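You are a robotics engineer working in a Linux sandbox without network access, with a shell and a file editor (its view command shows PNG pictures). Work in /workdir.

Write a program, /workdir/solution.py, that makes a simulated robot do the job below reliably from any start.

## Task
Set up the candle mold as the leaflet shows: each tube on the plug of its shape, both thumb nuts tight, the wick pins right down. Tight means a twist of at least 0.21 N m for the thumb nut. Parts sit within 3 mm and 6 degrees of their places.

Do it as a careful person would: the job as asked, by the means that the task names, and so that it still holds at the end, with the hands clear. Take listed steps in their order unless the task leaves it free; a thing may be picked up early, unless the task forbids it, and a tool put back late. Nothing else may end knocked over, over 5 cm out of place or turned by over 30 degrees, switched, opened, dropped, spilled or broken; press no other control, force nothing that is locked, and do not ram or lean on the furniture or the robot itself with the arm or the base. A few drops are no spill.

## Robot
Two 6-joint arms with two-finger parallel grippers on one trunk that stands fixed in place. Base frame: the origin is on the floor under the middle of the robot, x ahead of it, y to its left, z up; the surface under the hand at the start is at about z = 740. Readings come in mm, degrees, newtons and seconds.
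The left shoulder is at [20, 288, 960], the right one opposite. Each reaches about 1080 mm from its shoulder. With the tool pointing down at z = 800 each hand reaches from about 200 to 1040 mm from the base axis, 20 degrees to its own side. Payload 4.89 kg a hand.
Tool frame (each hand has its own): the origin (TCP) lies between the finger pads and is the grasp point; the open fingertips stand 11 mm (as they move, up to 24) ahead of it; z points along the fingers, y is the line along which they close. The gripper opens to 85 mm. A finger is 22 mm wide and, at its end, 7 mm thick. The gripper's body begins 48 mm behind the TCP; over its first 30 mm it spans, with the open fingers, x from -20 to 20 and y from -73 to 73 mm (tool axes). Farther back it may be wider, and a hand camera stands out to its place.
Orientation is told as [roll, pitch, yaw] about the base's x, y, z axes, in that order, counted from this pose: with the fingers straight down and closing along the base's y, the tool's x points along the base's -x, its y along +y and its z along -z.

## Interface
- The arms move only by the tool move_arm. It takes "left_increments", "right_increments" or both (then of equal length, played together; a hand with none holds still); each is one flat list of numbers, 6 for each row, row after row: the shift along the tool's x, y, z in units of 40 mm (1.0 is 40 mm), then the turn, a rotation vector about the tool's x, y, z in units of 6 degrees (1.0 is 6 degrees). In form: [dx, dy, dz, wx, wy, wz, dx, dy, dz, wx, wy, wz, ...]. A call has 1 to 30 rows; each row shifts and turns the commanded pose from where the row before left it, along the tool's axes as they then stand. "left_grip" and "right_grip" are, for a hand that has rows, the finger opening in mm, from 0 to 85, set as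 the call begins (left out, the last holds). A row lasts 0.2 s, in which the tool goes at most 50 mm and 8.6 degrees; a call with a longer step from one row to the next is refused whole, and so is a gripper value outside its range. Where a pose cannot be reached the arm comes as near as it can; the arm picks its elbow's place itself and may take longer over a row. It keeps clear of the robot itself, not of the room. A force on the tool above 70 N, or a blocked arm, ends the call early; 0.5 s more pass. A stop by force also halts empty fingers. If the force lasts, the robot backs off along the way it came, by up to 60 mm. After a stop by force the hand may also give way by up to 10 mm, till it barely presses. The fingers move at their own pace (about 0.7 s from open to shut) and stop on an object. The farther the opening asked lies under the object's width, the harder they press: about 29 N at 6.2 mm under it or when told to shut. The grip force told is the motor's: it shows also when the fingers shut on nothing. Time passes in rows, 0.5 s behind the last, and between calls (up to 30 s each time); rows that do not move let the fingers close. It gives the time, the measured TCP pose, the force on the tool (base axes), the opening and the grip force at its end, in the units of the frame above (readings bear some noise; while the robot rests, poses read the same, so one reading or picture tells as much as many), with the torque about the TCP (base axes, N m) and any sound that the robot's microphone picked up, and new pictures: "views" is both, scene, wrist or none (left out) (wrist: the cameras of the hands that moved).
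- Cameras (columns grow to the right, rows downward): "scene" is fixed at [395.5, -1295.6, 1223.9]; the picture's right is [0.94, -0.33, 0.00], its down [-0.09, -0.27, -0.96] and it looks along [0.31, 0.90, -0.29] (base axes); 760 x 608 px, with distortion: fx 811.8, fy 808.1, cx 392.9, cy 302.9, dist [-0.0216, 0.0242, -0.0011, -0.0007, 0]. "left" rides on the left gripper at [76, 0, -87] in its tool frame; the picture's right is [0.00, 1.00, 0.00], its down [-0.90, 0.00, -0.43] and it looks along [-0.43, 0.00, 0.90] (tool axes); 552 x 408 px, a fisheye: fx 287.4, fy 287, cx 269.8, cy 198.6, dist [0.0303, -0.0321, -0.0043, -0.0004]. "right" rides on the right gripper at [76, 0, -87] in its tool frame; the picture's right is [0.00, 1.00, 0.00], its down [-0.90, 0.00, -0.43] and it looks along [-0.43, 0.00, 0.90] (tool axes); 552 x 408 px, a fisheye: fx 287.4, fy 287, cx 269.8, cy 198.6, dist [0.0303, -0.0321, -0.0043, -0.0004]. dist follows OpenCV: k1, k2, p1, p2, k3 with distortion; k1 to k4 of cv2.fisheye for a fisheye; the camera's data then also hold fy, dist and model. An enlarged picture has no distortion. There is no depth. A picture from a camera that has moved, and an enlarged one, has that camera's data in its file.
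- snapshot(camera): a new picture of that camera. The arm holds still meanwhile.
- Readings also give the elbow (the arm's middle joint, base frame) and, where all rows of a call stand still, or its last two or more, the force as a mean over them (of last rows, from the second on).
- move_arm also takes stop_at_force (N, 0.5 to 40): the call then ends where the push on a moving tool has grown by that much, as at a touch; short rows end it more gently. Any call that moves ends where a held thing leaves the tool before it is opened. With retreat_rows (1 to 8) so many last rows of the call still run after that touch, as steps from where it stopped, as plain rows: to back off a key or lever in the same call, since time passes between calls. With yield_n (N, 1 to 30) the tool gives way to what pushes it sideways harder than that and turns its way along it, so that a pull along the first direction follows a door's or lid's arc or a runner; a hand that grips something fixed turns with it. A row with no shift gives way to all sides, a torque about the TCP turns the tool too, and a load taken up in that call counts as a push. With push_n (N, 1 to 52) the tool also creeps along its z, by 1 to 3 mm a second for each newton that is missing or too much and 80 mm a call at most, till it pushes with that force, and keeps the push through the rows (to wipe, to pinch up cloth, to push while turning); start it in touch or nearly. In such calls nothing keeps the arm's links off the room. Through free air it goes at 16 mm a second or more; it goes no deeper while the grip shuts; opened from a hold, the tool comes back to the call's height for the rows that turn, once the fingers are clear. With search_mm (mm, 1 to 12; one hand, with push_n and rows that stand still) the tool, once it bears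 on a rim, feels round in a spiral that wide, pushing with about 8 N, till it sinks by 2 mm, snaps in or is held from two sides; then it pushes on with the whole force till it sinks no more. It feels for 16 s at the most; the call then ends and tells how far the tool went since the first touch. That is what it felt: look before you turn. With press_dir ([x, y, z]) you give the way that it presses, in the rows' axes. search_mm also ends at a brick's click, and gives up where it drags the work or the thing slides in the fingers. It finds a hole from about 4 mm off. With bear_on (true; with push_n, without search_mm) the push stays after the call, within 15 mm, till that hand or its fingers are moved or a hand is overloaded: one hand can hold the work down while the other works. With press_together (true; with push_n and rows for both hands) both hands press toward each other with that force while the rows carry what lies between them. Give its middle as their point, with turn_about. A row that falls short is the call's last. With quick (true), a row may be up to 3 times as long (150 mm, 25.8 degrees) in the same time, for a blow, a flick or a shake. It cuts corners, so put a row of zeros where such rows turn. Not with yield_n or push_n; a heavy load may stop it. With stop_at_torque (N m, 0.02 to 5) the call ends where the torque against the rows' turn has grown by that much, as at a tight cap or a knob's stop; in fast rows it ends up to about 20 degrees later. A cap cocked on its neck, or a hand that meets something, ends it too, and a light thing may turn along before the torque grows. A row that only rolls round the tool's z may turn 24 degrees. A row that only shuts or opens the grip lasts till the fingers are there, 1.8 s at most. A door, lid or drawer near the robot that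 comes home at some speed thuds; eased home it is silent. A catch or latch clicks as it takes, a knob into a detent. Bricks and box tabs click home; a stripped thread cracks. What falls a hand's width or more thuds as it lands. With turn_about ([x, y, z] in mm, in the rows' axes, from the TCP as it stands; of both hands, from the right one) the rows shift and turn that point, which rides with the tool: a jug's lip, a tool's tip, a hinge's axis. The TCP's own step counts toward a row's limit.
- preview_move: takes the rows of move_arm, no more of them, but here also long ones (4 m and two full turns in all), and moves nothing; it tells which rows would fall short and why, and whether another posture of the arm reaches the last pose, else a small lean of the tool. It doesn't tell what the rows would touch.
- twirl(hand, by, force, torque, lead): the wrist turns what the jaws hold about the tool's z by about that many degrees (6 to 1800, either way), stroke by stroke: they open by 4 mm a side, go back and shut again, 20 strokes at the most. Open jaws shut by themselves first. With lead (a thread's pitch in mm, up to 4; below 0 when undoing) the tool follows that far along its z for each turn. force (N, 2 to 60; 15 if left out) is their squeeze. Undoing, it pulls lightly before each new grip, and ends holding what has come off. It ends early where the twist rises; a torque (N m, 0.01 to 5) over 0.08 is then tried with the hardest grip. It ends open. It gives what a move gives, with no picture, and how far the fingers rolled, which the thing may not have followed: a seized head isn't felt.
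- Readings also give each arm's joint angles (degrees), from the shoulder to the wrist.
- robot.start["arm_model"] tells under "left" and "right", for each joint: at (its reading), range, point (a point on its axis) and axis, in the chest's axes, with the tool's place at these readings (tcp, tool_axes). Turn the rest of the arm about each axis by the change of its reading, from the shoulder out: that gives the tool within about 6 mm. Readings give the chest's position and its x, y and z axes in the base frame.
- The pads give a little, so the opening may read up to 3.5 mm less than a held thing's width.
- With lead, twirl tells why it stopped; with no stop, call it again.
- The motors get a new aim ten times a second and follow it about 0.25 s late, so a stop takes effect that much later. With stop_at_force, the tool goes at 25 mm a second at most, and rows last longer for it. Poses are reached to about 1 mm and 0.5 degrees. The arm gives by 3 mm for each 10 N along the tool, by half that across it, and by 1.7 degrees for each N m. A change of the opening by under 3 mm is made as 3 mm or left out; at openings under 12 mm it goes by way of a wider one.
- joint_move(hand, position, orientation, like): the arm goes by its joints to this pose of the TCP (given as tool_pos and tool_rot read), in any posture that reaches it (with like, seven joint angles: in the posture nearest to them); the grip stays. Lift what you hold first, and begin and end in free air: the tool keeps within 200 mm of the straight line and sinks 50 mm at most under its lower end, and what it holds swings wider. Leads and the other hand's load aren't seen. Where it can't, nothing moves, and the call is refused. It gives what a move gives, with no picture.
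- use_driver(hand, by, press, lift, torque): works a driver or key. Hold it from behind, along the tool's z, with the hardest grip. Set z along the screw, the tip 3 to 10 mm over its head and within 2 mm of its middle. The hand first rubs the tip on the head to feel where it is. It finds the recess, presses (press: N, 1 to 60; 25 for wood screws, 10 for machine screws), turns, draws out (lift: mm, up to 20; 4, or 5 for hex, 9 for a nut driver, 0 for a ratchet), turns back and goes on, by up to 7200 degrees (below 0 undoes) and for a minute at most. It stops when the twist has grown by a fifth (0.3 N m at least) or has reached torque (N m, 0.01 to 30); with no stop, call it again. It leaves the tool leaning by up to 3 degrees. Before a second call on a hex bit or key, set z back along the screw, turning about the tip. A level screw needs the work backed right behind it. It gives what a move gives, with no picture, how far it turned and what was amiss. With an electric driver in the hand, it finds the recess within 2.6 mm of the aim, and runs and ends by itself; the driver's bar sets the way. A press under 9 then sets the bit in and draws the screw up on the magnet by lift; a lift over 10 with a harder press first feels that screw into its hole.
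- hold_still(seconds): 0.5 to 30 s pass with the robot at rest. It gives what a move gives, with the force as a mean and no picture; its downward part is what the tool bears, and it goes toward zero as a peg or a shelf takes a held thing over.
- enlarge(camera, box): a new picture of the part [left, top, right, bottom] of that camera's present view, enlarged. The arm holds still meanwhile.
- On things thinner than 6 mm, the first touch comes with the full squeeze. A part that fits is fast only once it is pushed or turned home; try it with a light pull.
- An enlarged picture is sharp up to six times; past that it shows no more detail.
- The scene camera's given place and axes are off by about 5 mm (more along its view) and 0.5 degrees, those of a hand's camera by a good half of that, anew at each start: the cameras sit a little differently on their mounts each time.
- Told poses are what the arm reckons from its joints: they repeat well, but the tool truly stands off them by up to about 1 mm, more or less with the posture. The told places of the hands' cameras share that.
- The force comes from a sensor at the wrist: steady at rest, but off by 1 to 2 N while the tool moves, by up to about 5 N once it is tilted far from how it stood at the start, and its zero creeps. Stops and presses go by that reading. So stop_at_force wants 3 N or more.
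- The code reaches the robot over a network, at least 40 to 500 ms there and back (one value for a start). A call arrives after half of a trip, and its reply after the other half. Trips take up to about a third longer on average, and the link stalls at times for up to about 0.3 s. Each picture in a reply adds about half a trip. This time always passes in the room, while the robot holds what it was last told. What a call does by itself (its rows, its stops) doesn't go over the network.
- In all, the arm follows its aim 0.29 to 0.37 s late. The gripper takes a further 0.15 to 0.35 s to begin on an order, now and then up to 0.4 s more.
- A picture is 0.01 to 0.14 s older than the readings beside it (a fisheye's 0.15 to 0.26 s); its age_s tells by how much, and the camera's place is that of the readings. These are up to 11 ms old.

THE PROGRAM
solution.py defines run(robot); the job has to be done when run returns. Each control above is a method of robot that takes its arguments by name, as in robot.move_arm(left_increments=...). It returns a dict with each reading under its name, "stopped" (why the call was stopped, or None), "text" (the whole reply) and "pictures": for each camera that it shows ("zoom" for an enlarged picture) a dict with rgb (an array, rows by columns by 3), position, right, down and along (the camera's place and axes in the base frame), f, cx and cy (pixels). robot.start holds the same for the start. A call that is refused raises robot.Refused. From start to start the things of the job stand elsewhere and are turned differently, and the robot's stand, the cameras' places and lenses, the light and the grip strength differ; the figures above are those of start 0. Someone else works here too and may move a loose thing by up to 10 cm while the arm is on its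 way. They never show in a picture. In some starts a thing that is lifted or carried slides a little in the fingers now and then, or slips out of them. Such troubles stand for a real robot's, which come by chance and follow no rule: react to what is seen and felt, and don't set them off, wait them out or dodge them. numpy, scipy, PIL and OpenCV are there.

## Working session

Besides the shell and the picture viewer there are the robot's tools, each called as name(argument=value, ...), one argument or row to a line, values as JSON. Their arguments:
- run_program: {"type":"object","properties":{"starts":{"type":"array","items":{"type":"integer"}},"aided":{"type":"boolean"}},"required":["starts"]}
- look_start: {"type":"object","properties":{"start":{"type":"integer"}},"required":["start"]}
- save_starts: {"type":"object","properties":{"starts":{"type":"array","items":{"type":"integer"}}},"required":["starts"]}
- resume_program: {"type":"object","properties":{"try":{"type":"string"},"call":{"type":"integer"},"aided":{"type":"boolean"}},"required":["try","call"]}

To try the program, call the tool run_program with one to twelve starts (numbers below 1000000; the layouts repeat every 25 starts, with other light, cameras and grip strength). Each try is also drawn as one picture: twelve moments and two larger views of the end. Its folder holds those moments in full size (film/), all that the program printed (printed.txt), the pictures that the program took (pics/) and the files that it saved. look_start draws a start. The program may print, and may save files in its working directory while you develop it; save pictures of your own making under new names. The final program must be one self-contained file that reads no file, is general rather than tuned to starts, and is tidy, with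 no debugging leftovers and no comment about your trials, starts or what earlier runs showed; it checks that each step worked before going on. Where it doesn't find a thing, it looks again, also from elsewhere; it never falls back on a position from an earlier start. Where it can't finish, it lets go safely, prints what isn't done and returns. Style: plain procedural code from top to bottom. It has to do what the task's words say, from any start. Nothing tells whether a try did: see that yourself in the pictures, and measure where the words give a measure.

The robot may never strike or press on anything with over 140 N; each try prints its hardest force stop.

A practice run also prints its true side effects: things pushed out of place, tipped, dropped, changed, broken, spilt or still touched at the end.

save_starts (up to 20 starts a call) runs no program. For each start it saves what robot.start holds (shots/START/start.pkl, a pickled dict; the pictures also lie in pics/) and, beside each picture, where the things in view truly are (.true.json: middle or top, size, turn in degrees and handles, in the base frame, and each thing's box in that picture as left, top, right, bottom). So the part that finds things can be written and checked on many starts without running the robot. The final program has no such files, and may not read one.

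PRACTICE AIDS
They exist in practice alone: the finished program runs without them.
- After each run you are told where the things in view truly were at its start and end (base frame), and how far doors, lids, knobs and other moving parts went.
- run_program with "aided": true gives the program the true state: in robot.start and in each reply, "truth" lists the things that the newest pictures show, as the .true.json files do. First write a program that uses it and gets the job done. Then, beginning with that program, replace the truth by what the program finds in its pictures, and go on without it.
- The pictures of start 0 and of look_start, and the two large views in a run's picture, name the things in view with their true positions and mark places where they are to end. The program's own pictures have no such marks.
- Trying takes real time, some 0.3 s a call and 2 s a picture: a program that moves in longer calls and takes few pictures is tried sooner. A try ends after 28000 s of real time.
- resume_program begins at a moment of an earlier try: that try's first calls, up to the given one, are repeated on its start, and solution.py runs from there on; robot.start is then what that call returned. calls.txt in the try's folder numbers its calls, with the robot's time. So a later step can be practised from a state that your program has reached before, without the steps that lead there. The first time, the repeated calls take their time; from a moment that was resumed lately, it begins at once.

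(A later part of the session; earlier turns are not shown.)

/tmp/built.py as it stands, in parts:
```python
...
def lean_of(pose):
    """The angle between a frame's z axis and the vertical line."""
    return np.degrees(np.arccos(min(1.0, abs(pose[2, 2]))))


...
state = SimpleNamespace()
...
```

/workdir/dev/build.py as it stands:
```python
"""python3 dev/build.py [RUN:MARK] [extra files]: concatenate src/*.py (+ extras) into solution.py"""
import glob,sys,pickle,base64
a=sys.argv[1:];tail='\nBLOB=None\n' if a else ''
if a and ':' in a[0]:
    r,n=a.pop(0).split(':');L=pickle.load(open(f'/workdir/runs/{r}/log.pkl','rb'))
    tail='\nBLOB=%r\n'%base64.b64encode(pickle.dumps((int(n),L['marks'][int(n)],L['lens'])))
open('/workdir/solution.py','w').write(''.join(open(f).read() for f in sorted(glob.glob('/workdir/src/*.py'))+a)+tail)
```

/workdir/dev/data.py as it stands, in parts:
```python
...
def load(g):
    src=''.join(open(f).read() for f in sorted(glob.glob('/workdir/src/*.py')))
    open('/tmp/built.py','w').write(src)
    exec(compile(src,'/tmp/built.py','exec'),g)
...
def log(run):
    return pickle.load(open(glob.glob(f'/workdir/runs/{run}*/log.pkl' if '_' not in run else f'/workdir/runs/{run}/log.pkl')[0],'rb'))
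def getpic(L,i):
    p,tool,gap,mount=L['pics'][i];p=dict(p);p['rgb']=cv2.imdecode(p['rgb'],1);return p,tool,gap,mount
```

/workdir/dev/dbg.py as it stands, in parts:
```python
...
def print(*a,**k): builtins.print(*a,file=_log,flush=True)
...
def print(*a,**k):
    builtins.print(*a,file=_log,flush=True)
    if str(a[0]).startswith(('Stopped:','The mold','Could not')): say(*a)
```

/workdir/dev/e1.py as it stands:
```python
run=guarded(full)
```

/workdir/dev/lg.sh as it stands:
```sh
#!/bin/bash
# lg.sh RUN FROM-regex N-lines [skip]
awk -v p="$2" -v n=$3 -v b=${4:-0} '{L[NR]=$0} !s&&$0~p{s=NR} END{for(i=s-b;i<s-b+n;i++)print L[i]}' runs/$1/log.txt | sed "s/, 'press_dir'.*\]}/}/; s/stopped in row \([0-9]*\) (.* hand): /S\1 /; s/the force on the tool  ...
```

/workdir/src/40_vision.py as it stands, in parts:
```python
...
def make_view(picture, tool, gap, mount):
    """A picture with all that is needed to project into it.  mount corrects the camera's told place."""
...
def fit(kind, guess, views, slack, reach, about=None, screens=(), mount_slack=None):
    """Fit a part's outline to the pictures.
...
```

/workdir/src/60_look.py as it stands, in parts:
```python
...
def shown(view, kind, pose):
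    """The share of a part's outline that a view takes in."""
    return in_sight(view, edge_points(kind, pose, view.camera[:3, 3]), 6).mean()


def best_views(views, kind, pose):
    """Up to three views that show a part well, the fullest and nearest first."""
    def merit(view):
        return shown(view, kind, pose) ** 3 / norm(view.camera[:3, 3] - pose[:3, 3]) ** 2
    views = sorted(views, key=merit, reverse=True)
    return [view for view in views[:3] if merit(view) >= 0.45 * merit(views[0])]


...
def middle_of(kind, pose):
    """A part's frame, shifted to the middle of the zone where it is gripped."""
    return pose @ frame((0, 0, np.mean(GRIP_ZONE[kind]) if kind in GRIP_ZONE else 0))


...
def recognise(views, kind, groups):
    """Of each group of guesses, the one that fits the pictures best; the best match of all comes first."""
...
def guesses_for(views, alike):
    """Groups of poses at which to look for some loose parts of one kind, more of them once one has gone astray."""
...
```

```bash
cd /workdir && head -24 runs/049_start88/log.txt | cut -c1-180; python3 dev/build.py 048_start83:386 dev/dbg.py dev/e1.py
```

```text
== mark 76 round t=223 real=0
  found round:table hex:table square:table bar:table nut:table nut:table pin:table pin:table pin:table
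round grip 0.0 right 50.0 [ 744.35 -101.2   829.19 -179.51    0.05 -166.13]
    fit#245 round pics[6] share 0.89 [ 744.36 -101.56  764.07   -0.03    0.06  148.87] d [ 0.24 -0.05  1.08 -0.34 -0.33  0.  ]
    t314 move_arm right {'right_grip': 0.0} [744.5, -101.1, 830.4] F [0.4, 0.0, 0.9] M [0.02, 0.04, 0.02] gap 49.1 24.2 
    fit#258 round pics[7] share 0.75 [ 744.53 -101.58  899.55    0.16    0.17  149.01] d [ 0.06  0.22 -0.25  0.09  0.24  0.01]
  in hand [   0.19   -0.11   66.45 -179.91   -0.24   44.99] gap 49.1 23.6
    fit#282 base pics[8] share 0.96 [684.43 -66.35 739.96  -0.03   0.01 -31.13] d [ 0.04  0.56 -0.04 -0.03  0.01  0.  ]
    fit#284 round pics[9] share 0.85 [ 744.29 -102.32  804.5     0.24    0.13  149.01] d [ 0.23 -0.07  0.05  0.02 -0.11 -0.  ]
  in hand [   0.31    0.1    66.4  -179.9    -0.13   44.99] gap 49.1 23.8
  hover [  69.55    0.18   40.06    0.29    0.08 -179.86]
    t340 move_arm right {'stop_at_force': 5} [744.4, -102.4, 830.1] F [0.4, -0.2, 0.8] M [0.09, 0.03, 0.03] gap 49.1 23.4 stopped in row 3 (right hand): the force on the tool chang
  touch [  69.59   -0.09   23.75    0.14    0.08 -179.86]
    t342 move_arm right {'right_grip': 62.0} [744.4, -102.3, 830.1] F [0.3, -0.3, 0.6] M [0.05, 0.05, 0.03] gap 61.5 0.1 
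    fit#287 round pics[10] share 0.85 [ 744.13 -102.45  764.02   -0.03    0.07  148.87] d [ 0.25  0.05  0.07 -0.06  0.08 -0.  ]
== mark 112 round t=344 real=170
hex grip 0.1 left 50.0 [ 849.97  126.46  805.43  179.99   -0.06 -178.9 ]
    fit#288 hex pics[11] share 0.82 [848.64 125.02 740.51  -0.05  -0.04   0.32] d [-1.29 -1.42  1.28 -0.06 -0.1  -0.78]
    t367 move_arm left {'left_grip': 0.0} [848.4, 125.2, 807.6] F [-0.3, 0.4, 0.5] M [-0.03, -0.01, -0.01] gap 50.0 23.8 
    fit#290 hex pics[12] share 0.85 [848.12 125.87 898.31   0.01  -0.03   0.59] d [-0.09  1.   -0.79  0.21  0.07 -0.01]
  in hand [   0.09    1.     66.99 -179.79   -0.07 -179.99] gap 50.0 23.7
    fit#292 base pics[13] share 0.98 [682.83 -65.64 739.99  -0.01  -0.02 -30.77] d [-1.74 -0.22 -0.01 -0.01 -0.02  0.36]
    fit#294 hex pics[14] share 0.82 [682.17 -66.   805.19  -0.     0.16 -30.66] d [-0.35 -1.38  0.08 -0.12  0.09  0.05]
  in hand [   0.43   -0.38   66.92 -179.9    -0.16  179.96] gap 50.0 23.2
```

resume_program(
  try="048_start83",
  call=386,
)

```text
start 83: the program ran to its end; ended at 1098 s after 113 calls; force stops 0; side effects: none; picture: runs/050_start83/film.png
truly, at the start (base frame, mm): mold base middle [715.0, -53.0, 805.0], turned 8.0 degrees; mold seal middle [709.0, -360.0, 762.0], turned -1.0 degrees; round mold tube middle [872.0, 293.0, 777.0], turned -107.0 degrees; hexagonal mold tube middle [676.0, 146.0, 777.0], turned -155.0 degrees; square mold tube middle [878.0, 89.0, 777.0], turned 22.0 degrees; clamp bar middle [999.0, -481.0, 746.0], turned -69.0 degrees; wick pin middle [957.0, -118.0, 802.0], turned -107.0 degrees; wick pin middle [940.0, -166.0, 802.0], turned -107.0 degrees; wick pin middle [927.0, -213.0, 802.0], turned -107.0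 degrees; thumb nut middle [622.0, -311.0, 748.0], turned -87.0 degrees; thumb nut middle [783.0, -163.0, 748.0], turned 126.0 degrees; parts rest middle [724.0, -425.0, 747.0], turned 3.0 degrees
truly, at the end (base frame, mm): mold base middle [716.0, -53.0, 805.0], turned 8.0 degrees; mold seal middle [715.0, -53.0, 764.0], turned 8.0 degrees; round mold tube middle [646.0, -63.0, 801.0], turned -129.0 degrees; hexagonal mold tube middle [716.0, -53.0, 801.0], turned -172.0 degrees; square mold tube middle [785.0, -43.0, 801.0], turned 8.0 degrees; clamp bar middle [716.0, -53.0, 845.0], turned 8.0 degrees; wick pin middle [716.0, -53.0, 814.0], turned -100.0 degrees; wick pin middle [646.0, -62.0, 814.0], turned -99.0 degrees; wick pin middle [785.0, -43.0, 814.0], turned -84.0 degrees; thumb nut middle [592.0, -70.0, 859.0], turned -64.0 degrees; thumb nut middle [839.0, -35.0, 859.0], turned 65.0 degrees
t928 wick pin is not where it was seen | The mold is set up.
```

```bash
cd /workdir; grep -v "^    t" runs/050_start83/log.txt | cut -c1-170 | head -50
```

```text
== mark 386 pin t=808 real=0
  found pin:table pin:table[981. 362. 775. 105.   0. 149.] pin:table
pin grip 4.7 right 15.0 [ 936.13 -166.53  866.64 -179.59    9.05 -164.94]
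    fit#576 pin pics[6] share 0.68 [ 941.37 -167.09  745.97   -0.74   -1.26    0.  ] d [ 0.53 -0.93  0.47 -0.62 -0.13  0.  ]
    fit#579 whole pin pics[7] share 0.94 [ 949.13 -164.05  898.91    0.78   -4.89   -0.36] d [-0.4   0.82  0.14  0.5   0.31  0.06]
  in hand [  14.63    0.89  120.21  178.42   -8.04 -164.91] gap 14.8 33.4
    fit#580 bar pics[8] share 0.76 [ 716.09  -52.86  839.07    0.     -0.01 -172.12] d [-0.28  1.46  0.07  0.   -0.01 -0.33]
    fit#582 whole pin pics[9] share 0.96 [638.05   6.2  883.96  -0.08   0.02   7.66] d [ 0.22 -0.22 -0.27 -0.06  0.05 -0.01]
  in hand [  14.52    0.62  120.5   178.36   -8.09 -164.89] gap 14.8 33.5
    fit#584 whole pin pics[9] share 0.96 [638.08   6.22 883.86  -0.08   0.04   7.66] d [ 0.04  0.01 -0.    0.    0.02  0.  ]
  gauged [  14.49    0.63  120.61  178.37   -8.12 -164.89]
  hover [-70.06   0.21 118.79  -0.17   0.01   0.27]
  touch [-69.54   0.25  17.89  -0.17   0.01   0.27]
    fit#586 pin pics[10] share 0.53 [646.51 -62.28 758.82  -0.15  -0.04   7.88] d [-0.21  0.21  0.74 -0.14 -0.05  0.  ]
== mark 423 pin t=915 real=146
pin grip 43.7 left 15.0 [1023.4   432.68  766.63  180.    -45.     59.07]
    fit#598 pin pics[11, 12] share 0.04 [976.75 374.07 786.23 115.92   1.91 145.36] d [ 9.86 13.16  4.95 10.66 -4.08 -0.74]
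  TROUBLE t928 n428 the wick pin is not where it was seen
== mark 430 pin t=931 real=164
  found pin:table pin:table
pin grip 7.7 right 15.0 [ 954.18 -115.68  866.99 -179.69   13.9  -164.92]
    fit#1172 pin pics[19] share 0.59 [ 958.63 -118.71  744.69   -1.12    0.53    0.  ] d [ 1.97 -3.04 -0.53 -0.55 -0.46  0.  ]
    fit#1174 whole pin pics[20] share 0.90 [ 964.12 -115.98  900.62   -0.01   -1.79   -0.11] d [-2.54 -0.83  0.82 -0.17  1.38 -0.01]
  in hand [  29.28   -0.14  117.3   175.84  -15.85 -164.39] gap 14.8 33.4
    fit#1176 bar pics[21] share 0.84 [ 716.17  -53.31  838.97    0.      0.   -172.21] d [ 0.35  0.68 -0.03  0.    0.   -0.19]
    fit#1178 whole pin pics[22] share 0.93 [705.06  15.83 883.65   0.11   0.52   7.8 ] d [-0.09 -0.22 -0.23 -0.1   0.17 -0.02]
  in hand [  29.49   -0.33  117.48  175.73  -16.02 -164.35] gap 14.8 33.6
    fit#1181 whole pin pics[22] share 0.93 [704.64  15.65 884.53   0.18   0.28   7.8 ] d [-0.44 -0.12 -0.    0.07 -0.23 -0.  ]
  gauged [  29.68   -0.33  116.51  175.8   -15.79 -164.37]
  hover [  0.11  -0.39 118.87   0.23   0.09   0.02]
  touch [ 1.25 -0.06 17.88  0.26 -0.01  0.12]
    fit#1182 pin pics[23] share 0.47 [716.45 -53.38 758.11   0.07   0.09   7.79] d [ 0.26 -0.1   0.14  0.07  0.09  0.  ]
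== mark 469 pin t=1042 real=326
pin grip 4.7 right 15.0 [ 926.24 -212.14  867.11 -179.36    7.72 -179.91]
    fit#1185 pin pics[24] share 0.69 [ 927.84 -214.63  746.05   -1.36    0.32    0.  ] d [-0.23 -1.15  0.15 -0.73  0.05 -0.  ]
    fit#1186 whole pin pics[25] share 0.90 [ 926.27 -214.91  899.79   -1.1     1.49    0.1 ] d [-2.67  0.2   0.39  0.18  1.59  0.02]
  in hand [  17.07    0.2   119.62 -179.81   -9.59  179.98] gap 14.4 34.4
    fit#1188 bar pics[26] share 0.89 [ 716.12  -53.23  838.96   -0.     -0.   -172.19] d [ 0.04 -0.08 -0.04 -0.   -0.    0.02]
    fit#1190 whole pin pics[27] share 0.88 [776.04  24.55 883.65  -0.37   0.23  22.79] d [-0.25 -0.67 -0.96 -0.06  0.05 -0.04]
  in hand [  17.47   -0.47  120.52 -179.88   -9.63 -179.98] gap 14.4 33.9
    fit#1193 whole pin pics[27] share 0.88 [775.65  24.41 884.57  -0.33   0.05  22.79] d [-0.42  0.02 -0.    0.04 -0.19 -0.  ]
  gauged [  17.74   -0.45  119.54 -179.84   -9.45 -179.98]
  hover [ 70.05  -0.2  119.7    0.16   0.14  14.97]
  touch [70.17 -0.12 18.    0.16  0.14 14.97]
    fit#1195 pin pics[28] share 0.54 [785.63 -43.86 759.08   0.09   0.06  22.81] d [ 0.1  -0.19  1.12  0.09  0.05  0.  ]
The mold is set up.
```

```bash
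cd /workdir && cat > dev/t_rank.py <<'E'
import sys;sys.path.insert(0,'dev')
from data import *
load(globals())
r,mk,pics=sys.argv[1],int(sys.argv[2]),eval(sys.argv[3])
L=log(r);vars(state).update(pickle.loads(L['marks'][mk]));state.surveys+=1
views=[make_view(*getpic(L,i)) for i in pics]
loose=[p for p in state.parts if p.where in('table','lost')]
for kind in (sys.argv[4:] or dict.fromkeys(p.kind for p in loose)):
    for m in recognise(views,kind,guesses_for(views,[p for p in loose if p.kind==kind]))[:12]:
        print(kind,round(m.share,2),middle_of(kind,m.pose)[:3,3].round(),'lean',lean_of(m.pose).round(),[round(fit(kind,m.pose,[v],(5,5,4,1,.5,1),8).share,2) for v in best_views(views,kind,m.pose)],[(round(shown(v,kind,m.pose),1),round(fit(kind,m.pose,[v],(5,5,4,1,.5,1),8).share,2)) for v in views if shown(v,kind,m.pose)>.5])
E
python3 dev/t_rank.py 050_start83 386 "range(6)"
```

```text
pin 0.89 [1033.  448.  747.] lean 75.0 [np.float64(0.89)] [(np.float64(0.8), np.float64(0.89))]
pin 0.66 [ 958. -117.  850.] lean 0.0 [np.float64(0.69), np.float64(0.76), np.float64(0.55)] [(np.float64(0.9), np.float64(0.55)), (np.float64(1.0), np.float64(0.59)), (np.float64(1.0), np.float64(0.69)), (np.float64(1.0), np.float64(0.76))]
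pin 0.66 [ 959. -117.  849.] lean 1.0 [np.float64(0.68), np.float64(0.75), np.float64(0.54)] [(np.float64(1.0), np.float64(0.54)), (np.float64(1.0), np.float64(0.6)), (np.float64(1.0), np.float64(0.68)), (np.float64(1.0), np.float64(0.75))]
pin 0.6 [ 939. -166.  849.] lean 1.0 [np.float64(0.39), np.float64(0.82), np.float64(0.6)] [(np.float64(1.0), np.float64(0.6)), (np.float64(1.0), np.float64(0.63)), (np.float64(1.0), np.float64(0.39)), (np.float64(1.0), np.float64(0.82))]
pin 0.6 [ 939. -166.  849.] lean 1.0 [np.float64(0.39), np.float64(0.82), np.float64(0.6)] [(np.float64(1.0), np.float64(0.6)), (np.float64(1.0), np.float64(0.63)), (np.float64(1.0), np.float64(0.39)), (np.float64(1.0), np.float64(0.82))]
pin 0.56 [ 927. -211.  850.] lean 1.0 [np.float64(0.38), np.float64(0.59), np.float64(0.7)] [(np.float64(1.0), np.float64(0.59)), (np.float64(1.0), np.float64(0.58)), (np.float64(1.0), np.float64(0.38)), (np.float64(1.0), np.float64(0.7))]
pin 0.53 [ 927. -211.  850.] lean 0.0 [np.float64(0.35), np.float64(0.58), np.float64(0.67)] [(np.float64(1.0), np.float64(0.58)), (np.float64(1.0), np.float64(0.58)), (np.float64(1.0), np.float64(0.35)), (np.float64(1.0), np.float64(0.67))]
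pin 0.53 [ 927. -211.  850.] lean 0.0 [np.float64(0.35), np.float64(0.58), np.float64(0.67)] [(np.float64(1.0), np.float64(0.58)), (np.float64(1.0), np.float64(0.58)), (np.float64(1.0), np.float64(0.35)), (np.float64(1.0), np.float64(0.67))]
pin 0.51 [ 938. -166.  850.] lean 1.0 [np.float64(0.39), np.float64(0.6), np.float64(0.55)] [(np.float64(1.0), np.float64(0.55)), (np.float64(1.0), np.float64(0.52)), (np.float64(1.0), np.float64(0.39)), (np.float64(1.0), np.float64(0.6))]
pin 0.5 [ 939. -166.  849.] lean 2.0 [np.float64(0.39), np.float64(0.61), np.float64(0.5)] [(np.float64(1.0), np.float64(0.5)), (np.float64(1.0), np.float64(0.48)), (np.float64(1.0), np.float64(0.39)), (np.float64(1.0), np.float64(0.61))]
pin 0.38 [961. 370. 763.] lean 71.0 [np.float64(0.38)] [(np.float64(0.6), np.float64(0.17)), (np.float64(1.0), np.float64(0.38))]
pin 0.35 [947. 316. 746.] lean 69.0 [np.float64(0.35)] [(np.float64(0.9), np.float64(0.2)), (np.float64(1.0), np.float64(0.35))]
```

```bash
cd /workdir && python3 dev/build.py dev/dbg.py dev/e1.py
```

```text
(no output)
```

run_program(
  starts=[92,93,94,95,96,97,98,99,100,101,102,103],
)

```text
start 92: the program ran to its end; ended at 820 s after 456 calls; force stops 0; side effects: none; picture: runs/051_start92/film.png
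truly, at the start (base frame, mm): mold base middle [686.0, -100.0, 805.0], turned -64.0 degrees; mold seal middle [854.0, -398.0, 762.0], turned 5.0 degrees; round mold tube middle [851.0, 268.0, 777.0], turned -88.0 degrees; hexagonal mold tube middle [911.0, 118.0, 777.0], turned -65.0 degrees; square mold tube middle [873.0, 6.0, 777.0], turned -13.0 degrees; clamp bar middle [838.0, -526.0, 754.0], turned -150.0 degrees; wick pin middle [940.0, -155.0, 802.0], turned -91.0 degrees; wick pin middle [937.0, -206.0, 802.0], turned -91.0 degrees; wick pin middle [937.0, -255.0, 802.0], turned -91.0 degrees; thumb nut middle [742.0, -307.0, 748.0], turned 114.0 degrees; thumb nut middle [821.0, -295.0, 748.0], turned -127.0 degrees; parts rest middle [857.0, -430.0, 747.0], turned 5.0 degrees
truly, at the end (base frame, mm): mold base middle [686.0, -100.0, 805.0], turned -64.0 degrees; mold seal middle [687.0, -101.0, 764.0], turned -64.0 degrees; round mold tube middle [656.0, -38.0, 801.0], turned -121.0 degrees; hexagonal mold tube middle [686.0, -101.0, 801.0], turned -124.0 degrees; square mold tube middle [718.0, -164.0, 801.0], turned -64.0 degrees; clamp bar middle [686.0, -100.0, 845.0], turned 116.0 degrees; wick pin middle [686.0, -100.0, 814.0], turned -95.0 degrees; wick pin middle [717.0, -162.0, 814.0], turned -80.0 degrees; wick pin middle [656.0, -38.0, 814.0], turned -95.0 degrees; thumb nut middle [631.0, 12.0, 859.0], turned 146.0 degrees; thumb nut middle [742.0, -212.0, 859.0], turned 157.0 degrees
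The mold is set up.

start 93: the program ran to its end; ended at 1123 s after 499 calls; force stops 0; side effects: none; picture: runs/051_start93/film.png
truly, at the start (base frame, mm): mold base middle [687.0, -102.0, 805.0], turned -165.0 degrees; mold seal middle [672.0, -373.0, 757.0], turned 17.0 degrees; round mold tube middle [768.0, 211.0, 777.0], turned 5.0 degrees; hexagonal mold tube middle [687.0, 72.0, 777.0], turned 131.0 degrees; square mold tube middle [797.0, 83.0, 777.0], turned 20.0 degrees; clamp bar middle [787.0, -504.0, 746.0], turned -180.0 degrees; wick pin middle [905.0, -169.0, 802.0], turned -88.0 degrees; wick pin middle [904.0, -221.0, 802.0], turned -88.0 degrees; wick pin middle [908.0, -269.0, 802.0], turned -88.0 degrees; thumb nut middle [745.0, -300.0, 748.0], turned -87.0 degrees; thumb nut middle [790.0, -248.0, 748.0], turned -63.0 degrees; parts rest middle [846.0, -416.0, 747.0], turned 3.0 degrees
truly, at the end (base frame, mm): mold base middle [687.0, -102.0, 805.0], turned -165.0 degrees; mold seal middle [687.0, -102.0, 764.0], turned 15.0 degrees; round mold tube middle [620.0, -121.0, 801.0], turned -25.0 degrees; hexagonal mold tube middle [687.0, -102.0, 801.0], turned 135.0 degrees; square mold tube middle [755.0, -83.0, 801.0], turned 15.0 degrees; clamp bar middle [686.0, -102.0, 845.0], turned -165.0 degrees; wick pin middle [754.0, -84.0, 814.0], turned -89.0 degrees; wick pin middle [686.0, -102.0, 814.0], turned -73.0 degrees; wick pin middle [618.0, -121.0, 814.0], turned -50.0 degrees; thumb nut middle [808.0, -70.0, 859.0], turned -153.0 degrees; thumb nut middle [566.0, -135.0, 859.0], turned -48.0 degrees
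t304 square tube did not come up | t398 held thing left tool; commanded pose | The mold is set up.

start 94: the program ran to its end; ended at 927 s after 453 calls; force stops 0; side effects: none; picture: runs/051_start94/film.png
truly, at the start (base frame, mm): mold base middle [642.0, -23.0, 805.0], turned -96.0 degrees; mold seal middle [774.0, -335.0, 762.0], turned -173.0 degrees; round mold tube middle [860.0, 265.0, 777.0], turned -124.0 degrees; hexagonal mold tube middle [764.0, 209.0, 777.0], turned 105.0 degrees; square mold tube middle [868.0, 176.0, 777.0], turned 63.0 degrees; clamp bar middle [759.0, -417.0, 760.0], turned 8.0 degrees; wick pin middle [789.0, 7.0, 802.0], turned -83.0 degrees; wick pin middle [793.0, -44.0, 802.0], turned -83.0 degrees; wick pin middle [801.0, -92.0, 802.0], turned -83.0 degrees; thumb nut middle [636.0, -214.0, 748.0], turned -109.0 degrees; thumb nut middle [791.0, -208.0, 748.0], turned -65.0 degrees; parts rest middle [779.0, -396.0, 747.0], turned 4.0 degrees; pin block middle [794.0, -44.0, 758.0], turned -83.0 degrees
truly, at the end (base frame, mm): mold base middle [642.0, -23.0, 805.0], turned -96.0 degrees; mold seal middle [643.0, -23.0, 764.0], turned -96.0 degrees; round mold tube middle [650.0, 47.0, 801.0], turned -145.0 degrees; hexagonal mold tube middle [643.0, -23.0, 801.0], turned 24.0 degrees; square mold tube middle [636.0, -93.0, 801.0], turned -6.0 degrees; clamp bar middle [642.0, -23.0, 845.0], turned 84.0 degrees; wick pin middle [636.0, -93.0, 814.0], turned -104.0 degrees; wick pin middle [649.0, 46.0, 814.0], turned -73.0 degrees; wick pin middle [642.0, -23.0, 814.0], turned -75.0 degrees; thumb nut middle [655.0, 101.0, 859.0], turned 147.0 degrees; thumb nut middle [630.0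, -147.0, 859.0], turned -29.0 degrees
t228 hexagonal tube is not where it was s | The mold is set up.

start 95: the program ran to its end; ended at 841 s after 435 calls; force stops 0; side effects: none; picture: runs/051_start95/film.png
truly, at the start (base frame, mm): mold base middle [770.0, -127.0, 805.0], turned -78.0 degrees; mold seal middle [819.0, -432.0, 760.0], turned -175.0 degrees; round mold tube middle [700.0, 231.0, 777.0], turned 30.0 degrees; hexagonal mold tube middle [676.0, 75.0, 777.0], turned 11.0 degrees; square mold tube middle [829.0, 112.0, 777.0], turned 138.0 degrees; clamp bar middle [942.0, -525.0, 760.0], turned 4.0 degrees; wick pin middle [925.0, -225.0, 802.0], turned -90.0 degrees; wick pin middle [922.0, -277.0, 802.0], turned -90.0 degrees; wick pin middle [924.0, -325.0, 802.0], turned -90.0 degrees; thumb nut middle [794.0, -390.0, 748.0], turned -159.0 degrees; thumb nut middle [707.0, -342.0, 748.0], turned -111.0 degrees
truly, at the end (base frame, mm): mold base middle [770.0, -127.0, 805.0], turned -78.0 degrees; mold seal middle [770.0, -127.0, 764.0], turned 102.0 degrees; round mold tube middle [785.0, -195.0, 801.0], turned -33.0 degrees; hexagonal mold tube middle [770.0, -127.0, 801.0], turned -77.0 degrees; square mold tube middle [755.0, -59.0, 801.0], turned 103.0 degrees; clamp bar middle [771.0, -128.0, 845.0], turned 102.0 degrees; wick pin middle [785.0, -195.0, 814.0], turned -93.0 degrees; wick pin middle [771.0, -128.0, 814.0], turned -91.0 degrees; wick pin middle [755.0, -60.0, 814.0], turned -63.0 degrees; thumb nut middle [797.0, -249.0, 859.0], turned 124.0 degrees; thumb nut middle [743.0, -5.0, 859.0], turned -63.0 degrees
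SWEEP | t314 force on tool changed by as much as  | The mold is set up.

start 96: the program ran to its end; ended at 1023 s after 497 calls; force stops 0; side effects: none; picture: runs/051_start96/film.png
truly, at the start (base frame, mm): mold base middle [664.0, -44.0, 805.0], turned -151.0 degrees; mold seal middle [941.0, -279.0, 762.0], turned -8.0 degrees; round mold tube middle [892.0, 312.0, 777.0], turned 47.0 degrees; hexagonal mold tube middle [712.0, 161.0, 777.0], turned -54.0 degrees; square mold tube middle [839.0, 168.0, 777.0], turned -99.0 degrees; clamp bar middle [753.0, -458.0, 746.0], turned -43.0 degrees; wick pin middle [874.0, -14.0, 802.0], turned -87.0 degrees; wick pin middle [875.0, -65.0, 802.0], turned -87.0 degrees; wick pin middle [879.0, -114.0, 802.0], turned -87.0 degrees; thumb nut middle [641.0, -212.0, 748.0], turned 7.0 degrees; thumb nut middle [858.0, -179.0, 748.0], turned -164.0 degrees
truly, at the end (base frame, mm): mold base middle [663.0, -43.0, 805.0], turned -151.0 degrees; mold seal middle [663.0, -43.0, 764.0], turned 29.0 degrees; round mold tube middle [602.0, -77.0, 801.0], turned 31.0 degrees; hexagonal mold tube middle [663.0, -43.0, 801.0], turned -31.0 degrees; square mold tube middle [724.0, -10.0, 801.0], turned -61.0 degrees; clamp bar middle [663.0, -43.0, 845.0], turned 29.0 degrees; wick pin middle [601.0, -77.0, 814.0], turned -104.0 degrees; wick pin middle [663.0, -43.0, 814.0], turned -89.0 degrees; wick pin middle [725.0, -10.0, 814.0], turned -74.0 degrees; thumb nut middle [554.0, -103.0, 859.0], turned 22.0 degrees; thumb nut middle [773.0, 17.0, 859.0], turned -141.0 degrees
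t348 fingers did not close on clamp bar | t357 clamp bar is not where it was seen | The mold is set up.

start 97: the program ran to its end; ended at 1413 s after 614 calls; force stops 0; side effects: none; picture: runs/051_start97/film.png
truly, at the start (base frame, mm): mold base middle [702.0, -152.0, 805.0], turned 11.0 degrees; mold seal middle [746.0, -460.0, 762.0], turned 18.0 degrees; round mold tube middle [776.0, 293.0, 777.0], turned -77.0 degrees; hexagonal mold tube middle [913.0, -36.0, 777.0], turned 13.0 degrees; square mold tube middle [910.0, 179.0, 777.0], turned 156.0 degrees; clamp bar middle [751.0, -593.0, 753.0], turned -140.0 degrees; wick pin middle [952.0, -236.0, 802.0], turned -99.0 degrees; wick pin middle [942.0, -286.0, 802.0], turned -99.0 degrees; wick pin middle [936.0, -335.0, 802.0], turned -99.0 degrees; thumb nut middle [721.0, -342.0, 748.0], turned 30.0 degrees; thumb nut middle [715.0, -278.0, 748.0], turned -89.0 degrees
truly, at the end (base frame, mm): mold base middle [702.0, -152.0, 805.0], turned 11.0 degrees; mold seal middle [703.0, -152.0, 764.0], turned 11.0 degrees; round mold tube middle [634.0, -165.0, 801.0], turned -102.0 degrees; hexagonal mold tube middle [703.0, -152.0, 801.0], turned 10.0 degrees; square mold tube middle [771.0, -139.0, 801.0], turned -169.0 degrees; clamp bar middle [702.0, -151.0, 845.0], turned -169.0 degrees; wick pin middle [770.0, -139.0, 814.0], turned -102.0 degrees; wick pin middle [633.0, -164.0, 814.0], turned -93.0 degrees; wick pin middle [702.0, -151.0, 814.0], turned -94.0 degrees; thumb nut middle [825.0, -129.0, 859.0], turned -150.0 degrees; thumb nut middle [579.0, -175.0, 859.0], turned -80.0 degrees
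t204 held thing left tool; commanded pose | t328 hexagonal tube is not where it was s | t618 thumb nut did not come up | t694 thumb nut did not come up | lay nut | lay nut | t879 thumb nut does not sit in its place | lay nut | lay nut | The mold is set up.

start 98: the program ran to its end; ended at 833 s after 423 calls; force stops 0; side effects: none; picture: runs/051_start98/film.png
truly, at the start (base frame, mm): mold base middle [663.0, 40.0, 805.0], turned 88.0 degrees; mold seal middle [697.0, -227.0, 759.0], turned 150.0 degrees; round mold tube middle [675.0, 310.0, 777.0], turned -110.0 degrees; hexagonal mold tube middle [829.0, 110.0, 777.0], turned 81.0 degrees; square mold tube middle [932.0, 171.0, 777.0], turned -59.0 degrees; clamp bar middle [751.0, -523.0, 746.0], turned -106.0 degrees; wick pin middle [888.0, -32.0, 802.0], turned -72.0 degrees; wick pin middle [902.0, -81.0, 802.0], turned -72.0 degrees; wick pin middle [919.0, -127.0, 802.0], turned -72.0 degrees; thumb nut middle [738.0, -193.0, 748.0], turned -104.0 degrees; thumb nut middle [820.0, -213.0, 748.0], turned -104.0 degrees; parts rest middle [802.0, -332.0, 747.0], turned -14.0 degrees
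truly, at the end (base frame, mm): mold base middle [663.0, 40.0, 805.0], turned 88.0 degrees; mold seal middle [663.0, 40.0, 764.0], turned 88.0 degrees; round mold tube middle [661.0, -29.0, 801.0], turned -158.0 degrees; hexagonal mold tube middle [663.0, 40.0, 801.0], turned 28.0 degrees; square mold tube middle [665.0, 110.0, 801.0], turned 178.0 degrees; clamp bar middle [663.0, 40.0, 845.0], turned 88.0 degrees; wick pin middle [660.0, -30.0, 814.0], turned -58.0 degrees; wick pin middle [663.0, 40.0, 814.0], turned -58.0 degrees; wick pin middle [665.0, 110.0, 814.0], turned -47.0 degrees; thumb nut middle [667.0, 165.0, 859.0], turned 172.0 degrees; thumb nut middle [659.0, -85.0, 859.0], turned -90.0 degrees
The mold is set up.

start 99: the program ran to its end; ended at 858 s after 453 calls; force stops 0; side effects: none; picture: runs/051_start99/film.png
truly, at the start (base frame, mm): mold base middle [691.0, 21.0, 805.0], turned -178.0 degrees; mold seal middle [820.0, -544.0, 748.0], turned -2.0 degrees; round mold tube middle [784.0, 148.0, 777.0], turned 162.0 degrees; hexagonal mold tube middle [694.0, 141.0, 777.0], turned -87.0 degrees; square mold tube middle [946.0, 227.0, 777.0], turned 14.0 degrees; clamp bar middle [848.0, -422.0, 760.0], turned -159.0 degrees; wick pin middle [880.0, -115.0, 802.0], turned -80.0 degrees; wick pin middle [887.0, -166.0, 802.0], turned -80.0 degrees; wick pin middle [897.0, -214.0, 802.0], turned -80.0 degrees; thumb nut middle [709.0, -233.0, 748.0], turned -164.0 degrees; thumb nut middle [813.0, -271.0, 748.0], turned -29.0 degrees; parts rest middle [850.0, -405.0, 747.0], turned 0.0 degrees; pin block middle [888.0, -166.0, 758.0], turned -80.0 degrees
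truly, at the end (base frame, mm): mold base middle [691.0, 21.0, 805.0], turned -178.0 degrees; mold seal middle [692.0, 21.0, 764.0], turned 2.0 degrees; round mold tube middle [621.0, 19.0, 801.0], turned 150.0 degrees; hexagonal mold tube middle [692.0, 21.0, 801.0], turned -118.0 degrees; square mold tube middle [761.0, 23.0, 801.0], turned 2.0 degrees; clamp bar middle [692.0, 21.0, 845.0], turned -179.0 degrees; wick pin middle [691.0, 20.0, 814.0], turned -64.0 degrees; wick pin middle [761.0, 23.0, 814.0], turned -64.0 degrees; wick pin middle [622.0, 18.0, 814.0], turned -60.0 degrees; thumb nut middle [816.0, 25.0, 859.0], turned 106.0 degrees; thumb nut middle [566.0, 17.0, 859.0], turned 83.0 degrees
The mold is set up.

start 100: the program ran to its end; ended at 988 s after 453 calls; force stops 0; side effects: none; picture: runs/051_start100/film.png
truly, at the start (base frame, mm): mold base middle [763.0, -26.0, 805.0], turned -79.0 degrees; mold seal middle [802.0, -381.0, 762.0], turned -4.0 degrees; round mold tube middle [939.0, 239.0, 777.0], turned -18.0 degrees; hexagonal mold tube middle [778.0, 198.0, 777.0], turned -79.0 degrees; square mold tube middle [944.0, 67.0, 777.0], turned 3.0 degrees; clamp bar middle [826.0, -479.0, 760.0], turned 174.0 degrees; wick pin middle [903.0, -157.0, 802.0], turned -67.0 degrees; wick pin middle [921.0, -206.0, 802.0], turned -67.0 degrees; wick pin middle [942.0, -250.0, 802.0], turned -67.0 degrees; thumb nut middle [705.0, -246.0, 748.0], turned -55.0 degrees; thumb nut middle [802.0, -221.0, 748.0], turned -92.0 degrees
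truly, at the end (base frame, mm): mold base middle [763.0, -27.0, 805.0], turned -79.0 degrees; mold seal middle [762.0, -27.0, 764.0], turned 101.0 degrees; round mold tube middle [775.0, -95.0, 801.0], turned -25.0 degrees; hexagonal mold tube middle [762.0, -26.0, 801.0], turned -139.0 degrees; square mold tube middle [750.0, 42.0, 801.0], turned -79.0 degrees; clamp bar middle [763.0, -26.0, 845.0], turned -79.0 degrees; wick pin middle [776.0, -95.0, 814.0], turned -71.0 degrees; wick pin middle [762.0, -26.0, 814.0], turned -50.0 degrees; wick pin middle [750.0, 43.0, 814.0], turned -28.0 degrees; thumb nut middle [740.0, 96.0, 859.0], turned -32.0 degrees; thumb nut middle [786.0, -149.0, 859.0], turned -121.0 degrees
t201 round tube did not come up | The mold is set up.

start 101: the program ran to its end; ended at 781 s after 285 calls; force stops 0; side effects: none; picture: runs/051_start101/film.png
truly, at the start (base frame, mm): mold base middle [732.0, -109.0, 805.0], turned 97.0 degrees; mold seal middle [845.0, -440.0, 762.0], turned 0.0 degrees; round mold tube middle [864.0, 181.0, 777.0], turned 73.0 degrees; hexagonal mold tube middle [937.0, -41.0, 777.0], turned -82.0 degrees; square mold tube middle [919.0, 92.0, 777.0], turned 29.0 degrees; clamp bar middle [833.0, -611.0, 754.0], turned -138.0 degrees; wick pin middle [881.0, -179.0, 802.0], turned -89.0 degrees; wick pin middle [880.0, -230.0, 802.0], turned -89.0 degrees; wick pin middle [883.0, -279.0, 802.0], turned -89.0 degrees; thumb nut middle [649.0, -362.0, 748.0], turned -99.0 degrees; thumb nut middle [778.0, -368.0, 748.0], turned -79.0 degrees; parts rest middle [845.0, -472.0, 747.0], turned 0.0 degrees; pin block middle [882.0, -230.0, 758.0], turned -89.0 degrees
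truly, at the end (base frame, mm): mold base middle [732.0, -109.0, 805.0], turned 97.0 degrees; mold seal middle [732.0, -109.0, 764.0], turned 98.0 degrees; round mold tube middle [741.0, -179.0, 802.0], turned 35.0 degrees; hexagonal mold tube middle [732.0, -108.0, 802.0], turned -23.0 degrees; square mold tube middle [722.0, -40.0, 802.0], turned 8.0 degrees; clamp bar middle [837.0, -185.0, 746.0], turned -87.0 degrees; wick pin middle [878.0, -182.0, 802.0], turned -88.0 degrees; wick pin middle [883.0, -232.0, 802.0], turned -88.0 degrees; wick pin middle [882.0, -281.0, 802.0], turned -88.0 degrees; thumb nut middle [649.0, -362.0, 748.0], turned -99.0 degrees; thumb nut middle [778.0, -368.0, 748.0], turned -79.0 degrees
t410 held thing left tool; commanded pose | t484 force on tool changed by as much as  | t561 fingers did not close on clamp bar | t582 force on tool changed by as much as  | t606 fingers did not close on clamp bar | t631 fingers did not close on clamp bar | t656 fingers did not close on clamp bar | t680 fingers did not close on clamp bar | t705 force on tool changed by as much as  | t730 force on tool changed by as much as  | t749 force on tool changed by as much as  | t769 force on tool changed by as much as  | Stopped: stopped in row 10 (right hand): the force on the tool changed by as much as was asked; the commanded pose now lies on the row's line, as far along as the tool got. Not in place: clamp bar, thumb nut, thumb nut, wick pin, wick pin, wick pin. The thumb nuts are not tight.

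start 102: the program ran to its end; ended at 979 s after 430 calls; force stops 0; side effects: none; picture: runs/051_start102/film.png
truly, at the start (base frame, mm): mold base middle [674.0, -65.0, 805.0], turned -22.0 degrees; mold seal middle [927.0, -423.0, 762.0], turned 170.0 degrees; round mold tube middle [740.0, 192.0, 777.0], turned -56.0 degrees; hexagonal mold tube middle [839.0, 91.0, 777.0], turned 128.0 degrees; square mold tube middle [929.0, 88.0, 777.0], turned -104.0 degrees; clamp bar middle [858.0, -564.0, 746.0], turned -8.0 degrees; wick pin middle [893.0, -78.0, 802.0], turned -76.0 degrees; wick pin middle [903.0, -128.0, 802.0], turned -76.0 degrees; wick pin middle [916.0, -175.0, 802.0], turned -76.0 degrees; thumb nut middle [703.0, -306.0, 748.0], turned -91.0 degrees; thumb nut middle [729.0, -249.0, 748.0], turned -123.0 degrees; parts rest middle [839.0, -420.0, 747.0], turned 0.0 degrees; pin block middle [904.0, -128.0, 758.0], turned -76.0 degrees
truly, at the end (base frame, mm): mold base middle [674.0, -66.0, 805.0], turned -22.0 degrees; mold seal middle [674.0, -65.0, 764.0], turned 158.0 degrees; round mold tube middle [740.0, -91.0, 801.0], turned -63.0 degrees; hexagonal mold tube middle [674.0, -65.0, 801.0], turned 99.0 degrees; square mold tube middle [609.0, -40.0, 801.0], turned -111.0 degrees; clamp bar middle [675.0, -65.0, 845.0], turned -22.0 degrees; wick pin middle [674.0, -66.0, 814.0], turned -72.0 degrees; wick pin middle [740.0, -91.0, 814.0], turned -83.0 degrees; wick pin middle [609.0, -40.0, 814.0], turned -68.0 degrees; thumb nut middle [558.0, -20.0, 859.0], turned -67.0 degrees; thumb nut middle [791.0, -112.0, 859.0], turned 174.0 degrees
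The mold is set up.

start 103: the program ran to its end; ended at 1037 s after 468 calls; force stops 0; side effects: none; picture: runs/051_start103/film.png
truly, at the start (base frame, mm): mold base middle [679.0, -136.0, 805.0], turned 158.0 degrees; mold seal middle [843.0, -413.0, 762.0], turned -2.0 degrees; round mold tube middle [881.0, 120.0, 777.0], turned -159.0 degrees; hexagonal mold tube middle [696.0, 53.0, 777.0], turned -146.0 degrees; square mold tube middle [927.0, -50.0, 777.0], turned 136.0 degrees; clamp bar middle [869.0, -620.0, 746.0], turned 180.0 degrees; wick pin middle [923.0, -191.0, 802.0], turned -101.0 degrees; wick pin middle [911.0, -241.0, 802.0], turned -101.0 degrees; wick pin middle [903.0, -290.0, 802.0], turned -101.0 degrees; thumb nut middle [628.0, -280.0, 748.0], turned -107.0 degrees; thumb nut middle [744.0, -306.0, 748.0], turned -62.0 degrees; parts rest middle [842.0, -445.0, 747.0], turned -2.0 degrees
truly, at the end (base frame, mm): mold base middle [679.0, -137.0, 805.0], turned 158.0 degrees; mold seal middle [679.0, -137.0, 764.0], turned -22.0 degrees; round mold tube middle [614.0, -110.0, 801.0], turned 179.0 degrees; hexagonal mold tube middle [680.0, -137.0, 801.0], turned -142.0 degrees; square mold tube middle [744.0, -163.0, 801.0], turned 68.0 degrees; clamp bar middle [680.0, -136.0, 845.0], turned 158.0 degrees; wick pin middle [745.0, -163.0, 814.0], turned -93.0 degrees; wick pin middle [680.0, -136.0, 814.0], turned -94.0 degrees; wick pin middle [615.0, -110.0, 814.0], turned -78.0 degrees; thumb nut middle [795.0, -183.0, 859.0], turned 177.0 degrees; thumb nut middle [563.0, -90.0, 859.0], turned -7.0 degrees
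t392 thumb nut did not come up | The mold is set up.
```

```bash
cd /workdir; dev/lg.sh 051_start101 'TROUBLE t410' 60 10
```

```text
 touch [-70.07 0.26 24.77 0.13 -0.14 90.09]
 t370 left {'left_grip': 62.0} [722.7, -41.3, 838.3] F [0.2, 0.4, 1.3] M [-0.05, 0.02, 0.03] gap 61.9 0.1 
 fit#275 square pics[39] share 0.87 [721.99 -41.75 764.37 -0.21 -0.02 7.59] d [-0.05 -0.02 0.72 -0.03 0.03 0.04]
== mark 146 bar t=372 real=567
bar grip 3.5 right 24.0 [831.66 -610.97 772.96 -179.1 2.92 -138.34]
 fit#276 bar pics[40] share 0.86 [832.97 -610.53 747.44 -0.88 -3.52 41.63] d [-0.03 -0.14 0.82 0.01 -0.6 -0.04]
 t395 right {'right_grip': 0.0} [831.8, -611.2, 774.6] F [-0.6, 0.3, 1.0] M [-0.06, -0.09, -0.01] gap 23.9 37.7 
 fit#278 bar pics[41] share 0.84 [833.12 -610.11 905.89 -0.33 -3.7 41.64] d [-0.44 0.39 -2.95 0.47 -0.2 -0.06]
 in hand [0.44 0.39 29.33 -179.53 0.2 -179.94] gap 23.9 37.7
 t410 right {} [772.1, -151.3, 928.9] F [0.4, -0.3, 0.4] M [0.07, 0.05, 0.0] gap 0.0 29.1 S20 the held thing left the tool; the commanded pose is now the measured on
 TROUBLE t410 n158 S20 the held thing left the tool; the commanded pose is now the measured one
 t412 right {'right_grip': 12.0} [772.1, -151.4, 928.8] F [0.5, -0.2, 0.2] M [0.05, 0.06, 0.0] gap 12.0 0.1 
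== mark 161 bar t=414 real=620
 found bar:table nut:table nut:table pin:table pin:table pin:table
bar grip 18.2 right 24.0 [838.29 -219.45 765.97 179.76 0.37 -87.05]
 t484 right {'saf': 8, 'right_grip': 49.0} [839.5, -219.8, 838.7] F [-0.1, 0.3, 2.2] M [-0.04, -0.04, 0.01] gap 49.1 0.2 S10 
 TROUBLE t484 n177 S10 
== mark 179 bar t=488 real=722
 found bar:table nut:table nut:table pin:table pin:table pin:table
bar grip 20.0 right 24.0 [838.55 -218.42 765.21 179.3 -0.21 -87. ]
 fit#550 bar pics[54] share 0.76 [836.76 -184.34 739.93 0.68 0.14 92.91] d [-0.78 -0.31 1.23 -0.02 -0.07 -0.09]
 t560 right {'saf': 5} [839.4, -219.5, 798.7] F [0.0, 0.2, 2.5] M [0.01, 0.07, 0.02] gap 36.4 0.0 S2 
 t561 right {'right_grip': 36.0} [839.3, -219.5, 798.7] F [0.2, -0.1, 1.3] M [0.03, 0.03, 0.01] gap 36.4 0.1 
 TROUBLE t561 n199 the fingers did not close on the clamp bar
== mark 201 bar t=566 real=824
bar grip 38.2 right 24.0 [839. -222.04 767.41 179.31 7.86 -87.19]
 fit#554 bar pics[55, 56] share 0.73 [836.35 -184.27 739.37 -0. -0.16 92.93] d [0.09 0.41 -0.57 -0.69 -0.3 0.03]
 t582 right {'saf': 8, 'right_grip': 36.0} [839.3, -222.4, 837.3] F [-0.5, -0.1, 1.3] M [0.02, -0.14, 0.01] gap 36.4 0.2 S10 
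 TROUBLE t582 n207 S10 
== mark 209 bar t=586 real=850
bar grip 48.5 right 24.0 [838.14 -219.3 765.65 -180. 0.16 -87.07]
 fit#594 bar pics[57, 58] share 0.72 [836.53 -184.14 739.73 -0.58 0. 92.94] d [0.13 -0.19 0.36 -0.57 0.16 0.01]
 t605 right {'saf': 5} [838.4, -218.3, 798.1] F [-0.1, 0.1, 2.0] M [0.01, 0.01, 0.01] gap 36.4 0.0 S2 
 t606 right {'right_grip': 36.0} [838.4, -218.3, 798.1] F [0.2, 0.1, 2.1] M [0.03, -0.01, 0.01] gap 36.4 0.2 
 TROUBLE t606 n217 the fingers did not close on the clamp bar
== mark 219 bar t=611 real=884
bar grip 63.2 right 24.0 [838.06 -219.11 766.11 -179.42 -0. -87.06]
 fit#633 bar pics[59, 60] share 0.74 [836.5 -184.33 739.67 -0.61 -0.03 92.94] d [-0.19 0.04 -0.06 -0.03 -0.03 0. ]
 t630 right {'saf': 5} [839.1, -219.1, 798.0] F [0.1, 0.1, 1.1] M [-0.01, 0.05, 0.0] gap 36.4 0.0 S2 
 t631 right {'right_grip': 36.0} [839.1, -219.2, 798.0] F [0.1, 0.2, 0.8] M [-0.01, 0.03, 0.0] gap 36.4 0.1 
 TROUBLE t631 n227 the fingers did not close on the clamp bar
== mark 229 bar t=636 real=918
bar grip 78.2 right 24.0 [838.02 -219.31 766.03 -179.39 0.03 -87.06]
 fit#676 bar pics[61, 62] share 0.74 [836.45 -184.18 739.75 -0.4 -0.05 92.95] d [0.16 0.04 0.08 0.22 -0.02 0.01]
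 t655 right {'saf': 5} [838.7, -219.0, 798.3] F [-0.2, 0.6, 0.9] M [-0.08, -0.02, 0.01] gap 36.4 0.1 S2 
 t656 right {'right_grip': 36.0} [838.7, -219.0, 798.3] F [0.1, 0.6, 0.7] M [-0.05, 0.0, 0.0] gap 36.4 0.3 
 TROUBLE t656 n237 the fingers did not close on the clamp bar
== mark 239 bar t=660 real=948
bar grip 93.2 right 24.0 [838.07 -219.16 766.1 -179.6 0.05 -87.05]
 fit#712 bar pics[63, 64] share 0.74 [836.49 -184.24 739.9 -0.99 0.08 92.95] d [-0.07 -0.03 0.15 -0.6 0.13 0. ]
 t679 right {'saf': 5} [838.2, -219.3, 797.9] F [-0.1, -0.4, 1.8] M [0.06, 0.04, 0.02] gap 36.4 0.0 S2 
 t680 right {'right_grip': 36.0} [838.2, -219.3, 797.9] F [0.3, -0.3, 1.4] M [0.06, 0.08, 0.01] gap 36.4 0.0 
 TROUBLE t680 n247 the fingers did not close on the clamp bar
== mark 249 bar t=685 real=979
bar grip 61.8 right 24.0 [836.81 -231.31 768.04 174.45 -29.87 94.7 ]
 fit#754 bar pics[65, 66] share 0.73 [836.41 -183.86 739.76 -0.29 0.19 92.97] d [0.39 0.06 -0.14 0.7 0.11 0.02]
 t705 right {'saf': 8, 'right_grip': 36.0} [837.7, -231.2, 831.1] F [-0.8, -0.1, -0.1] M [0.03, -0.06, -0.03] gap 36.4 0.1 S11 
 TROUBLE t705 n255 S11 
== mark 257 bar t=709 real=1012
bar grip 108.5 right 24.0 [838.09 -218.74 766.25 -179.71 -0.19 -87.03]
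```

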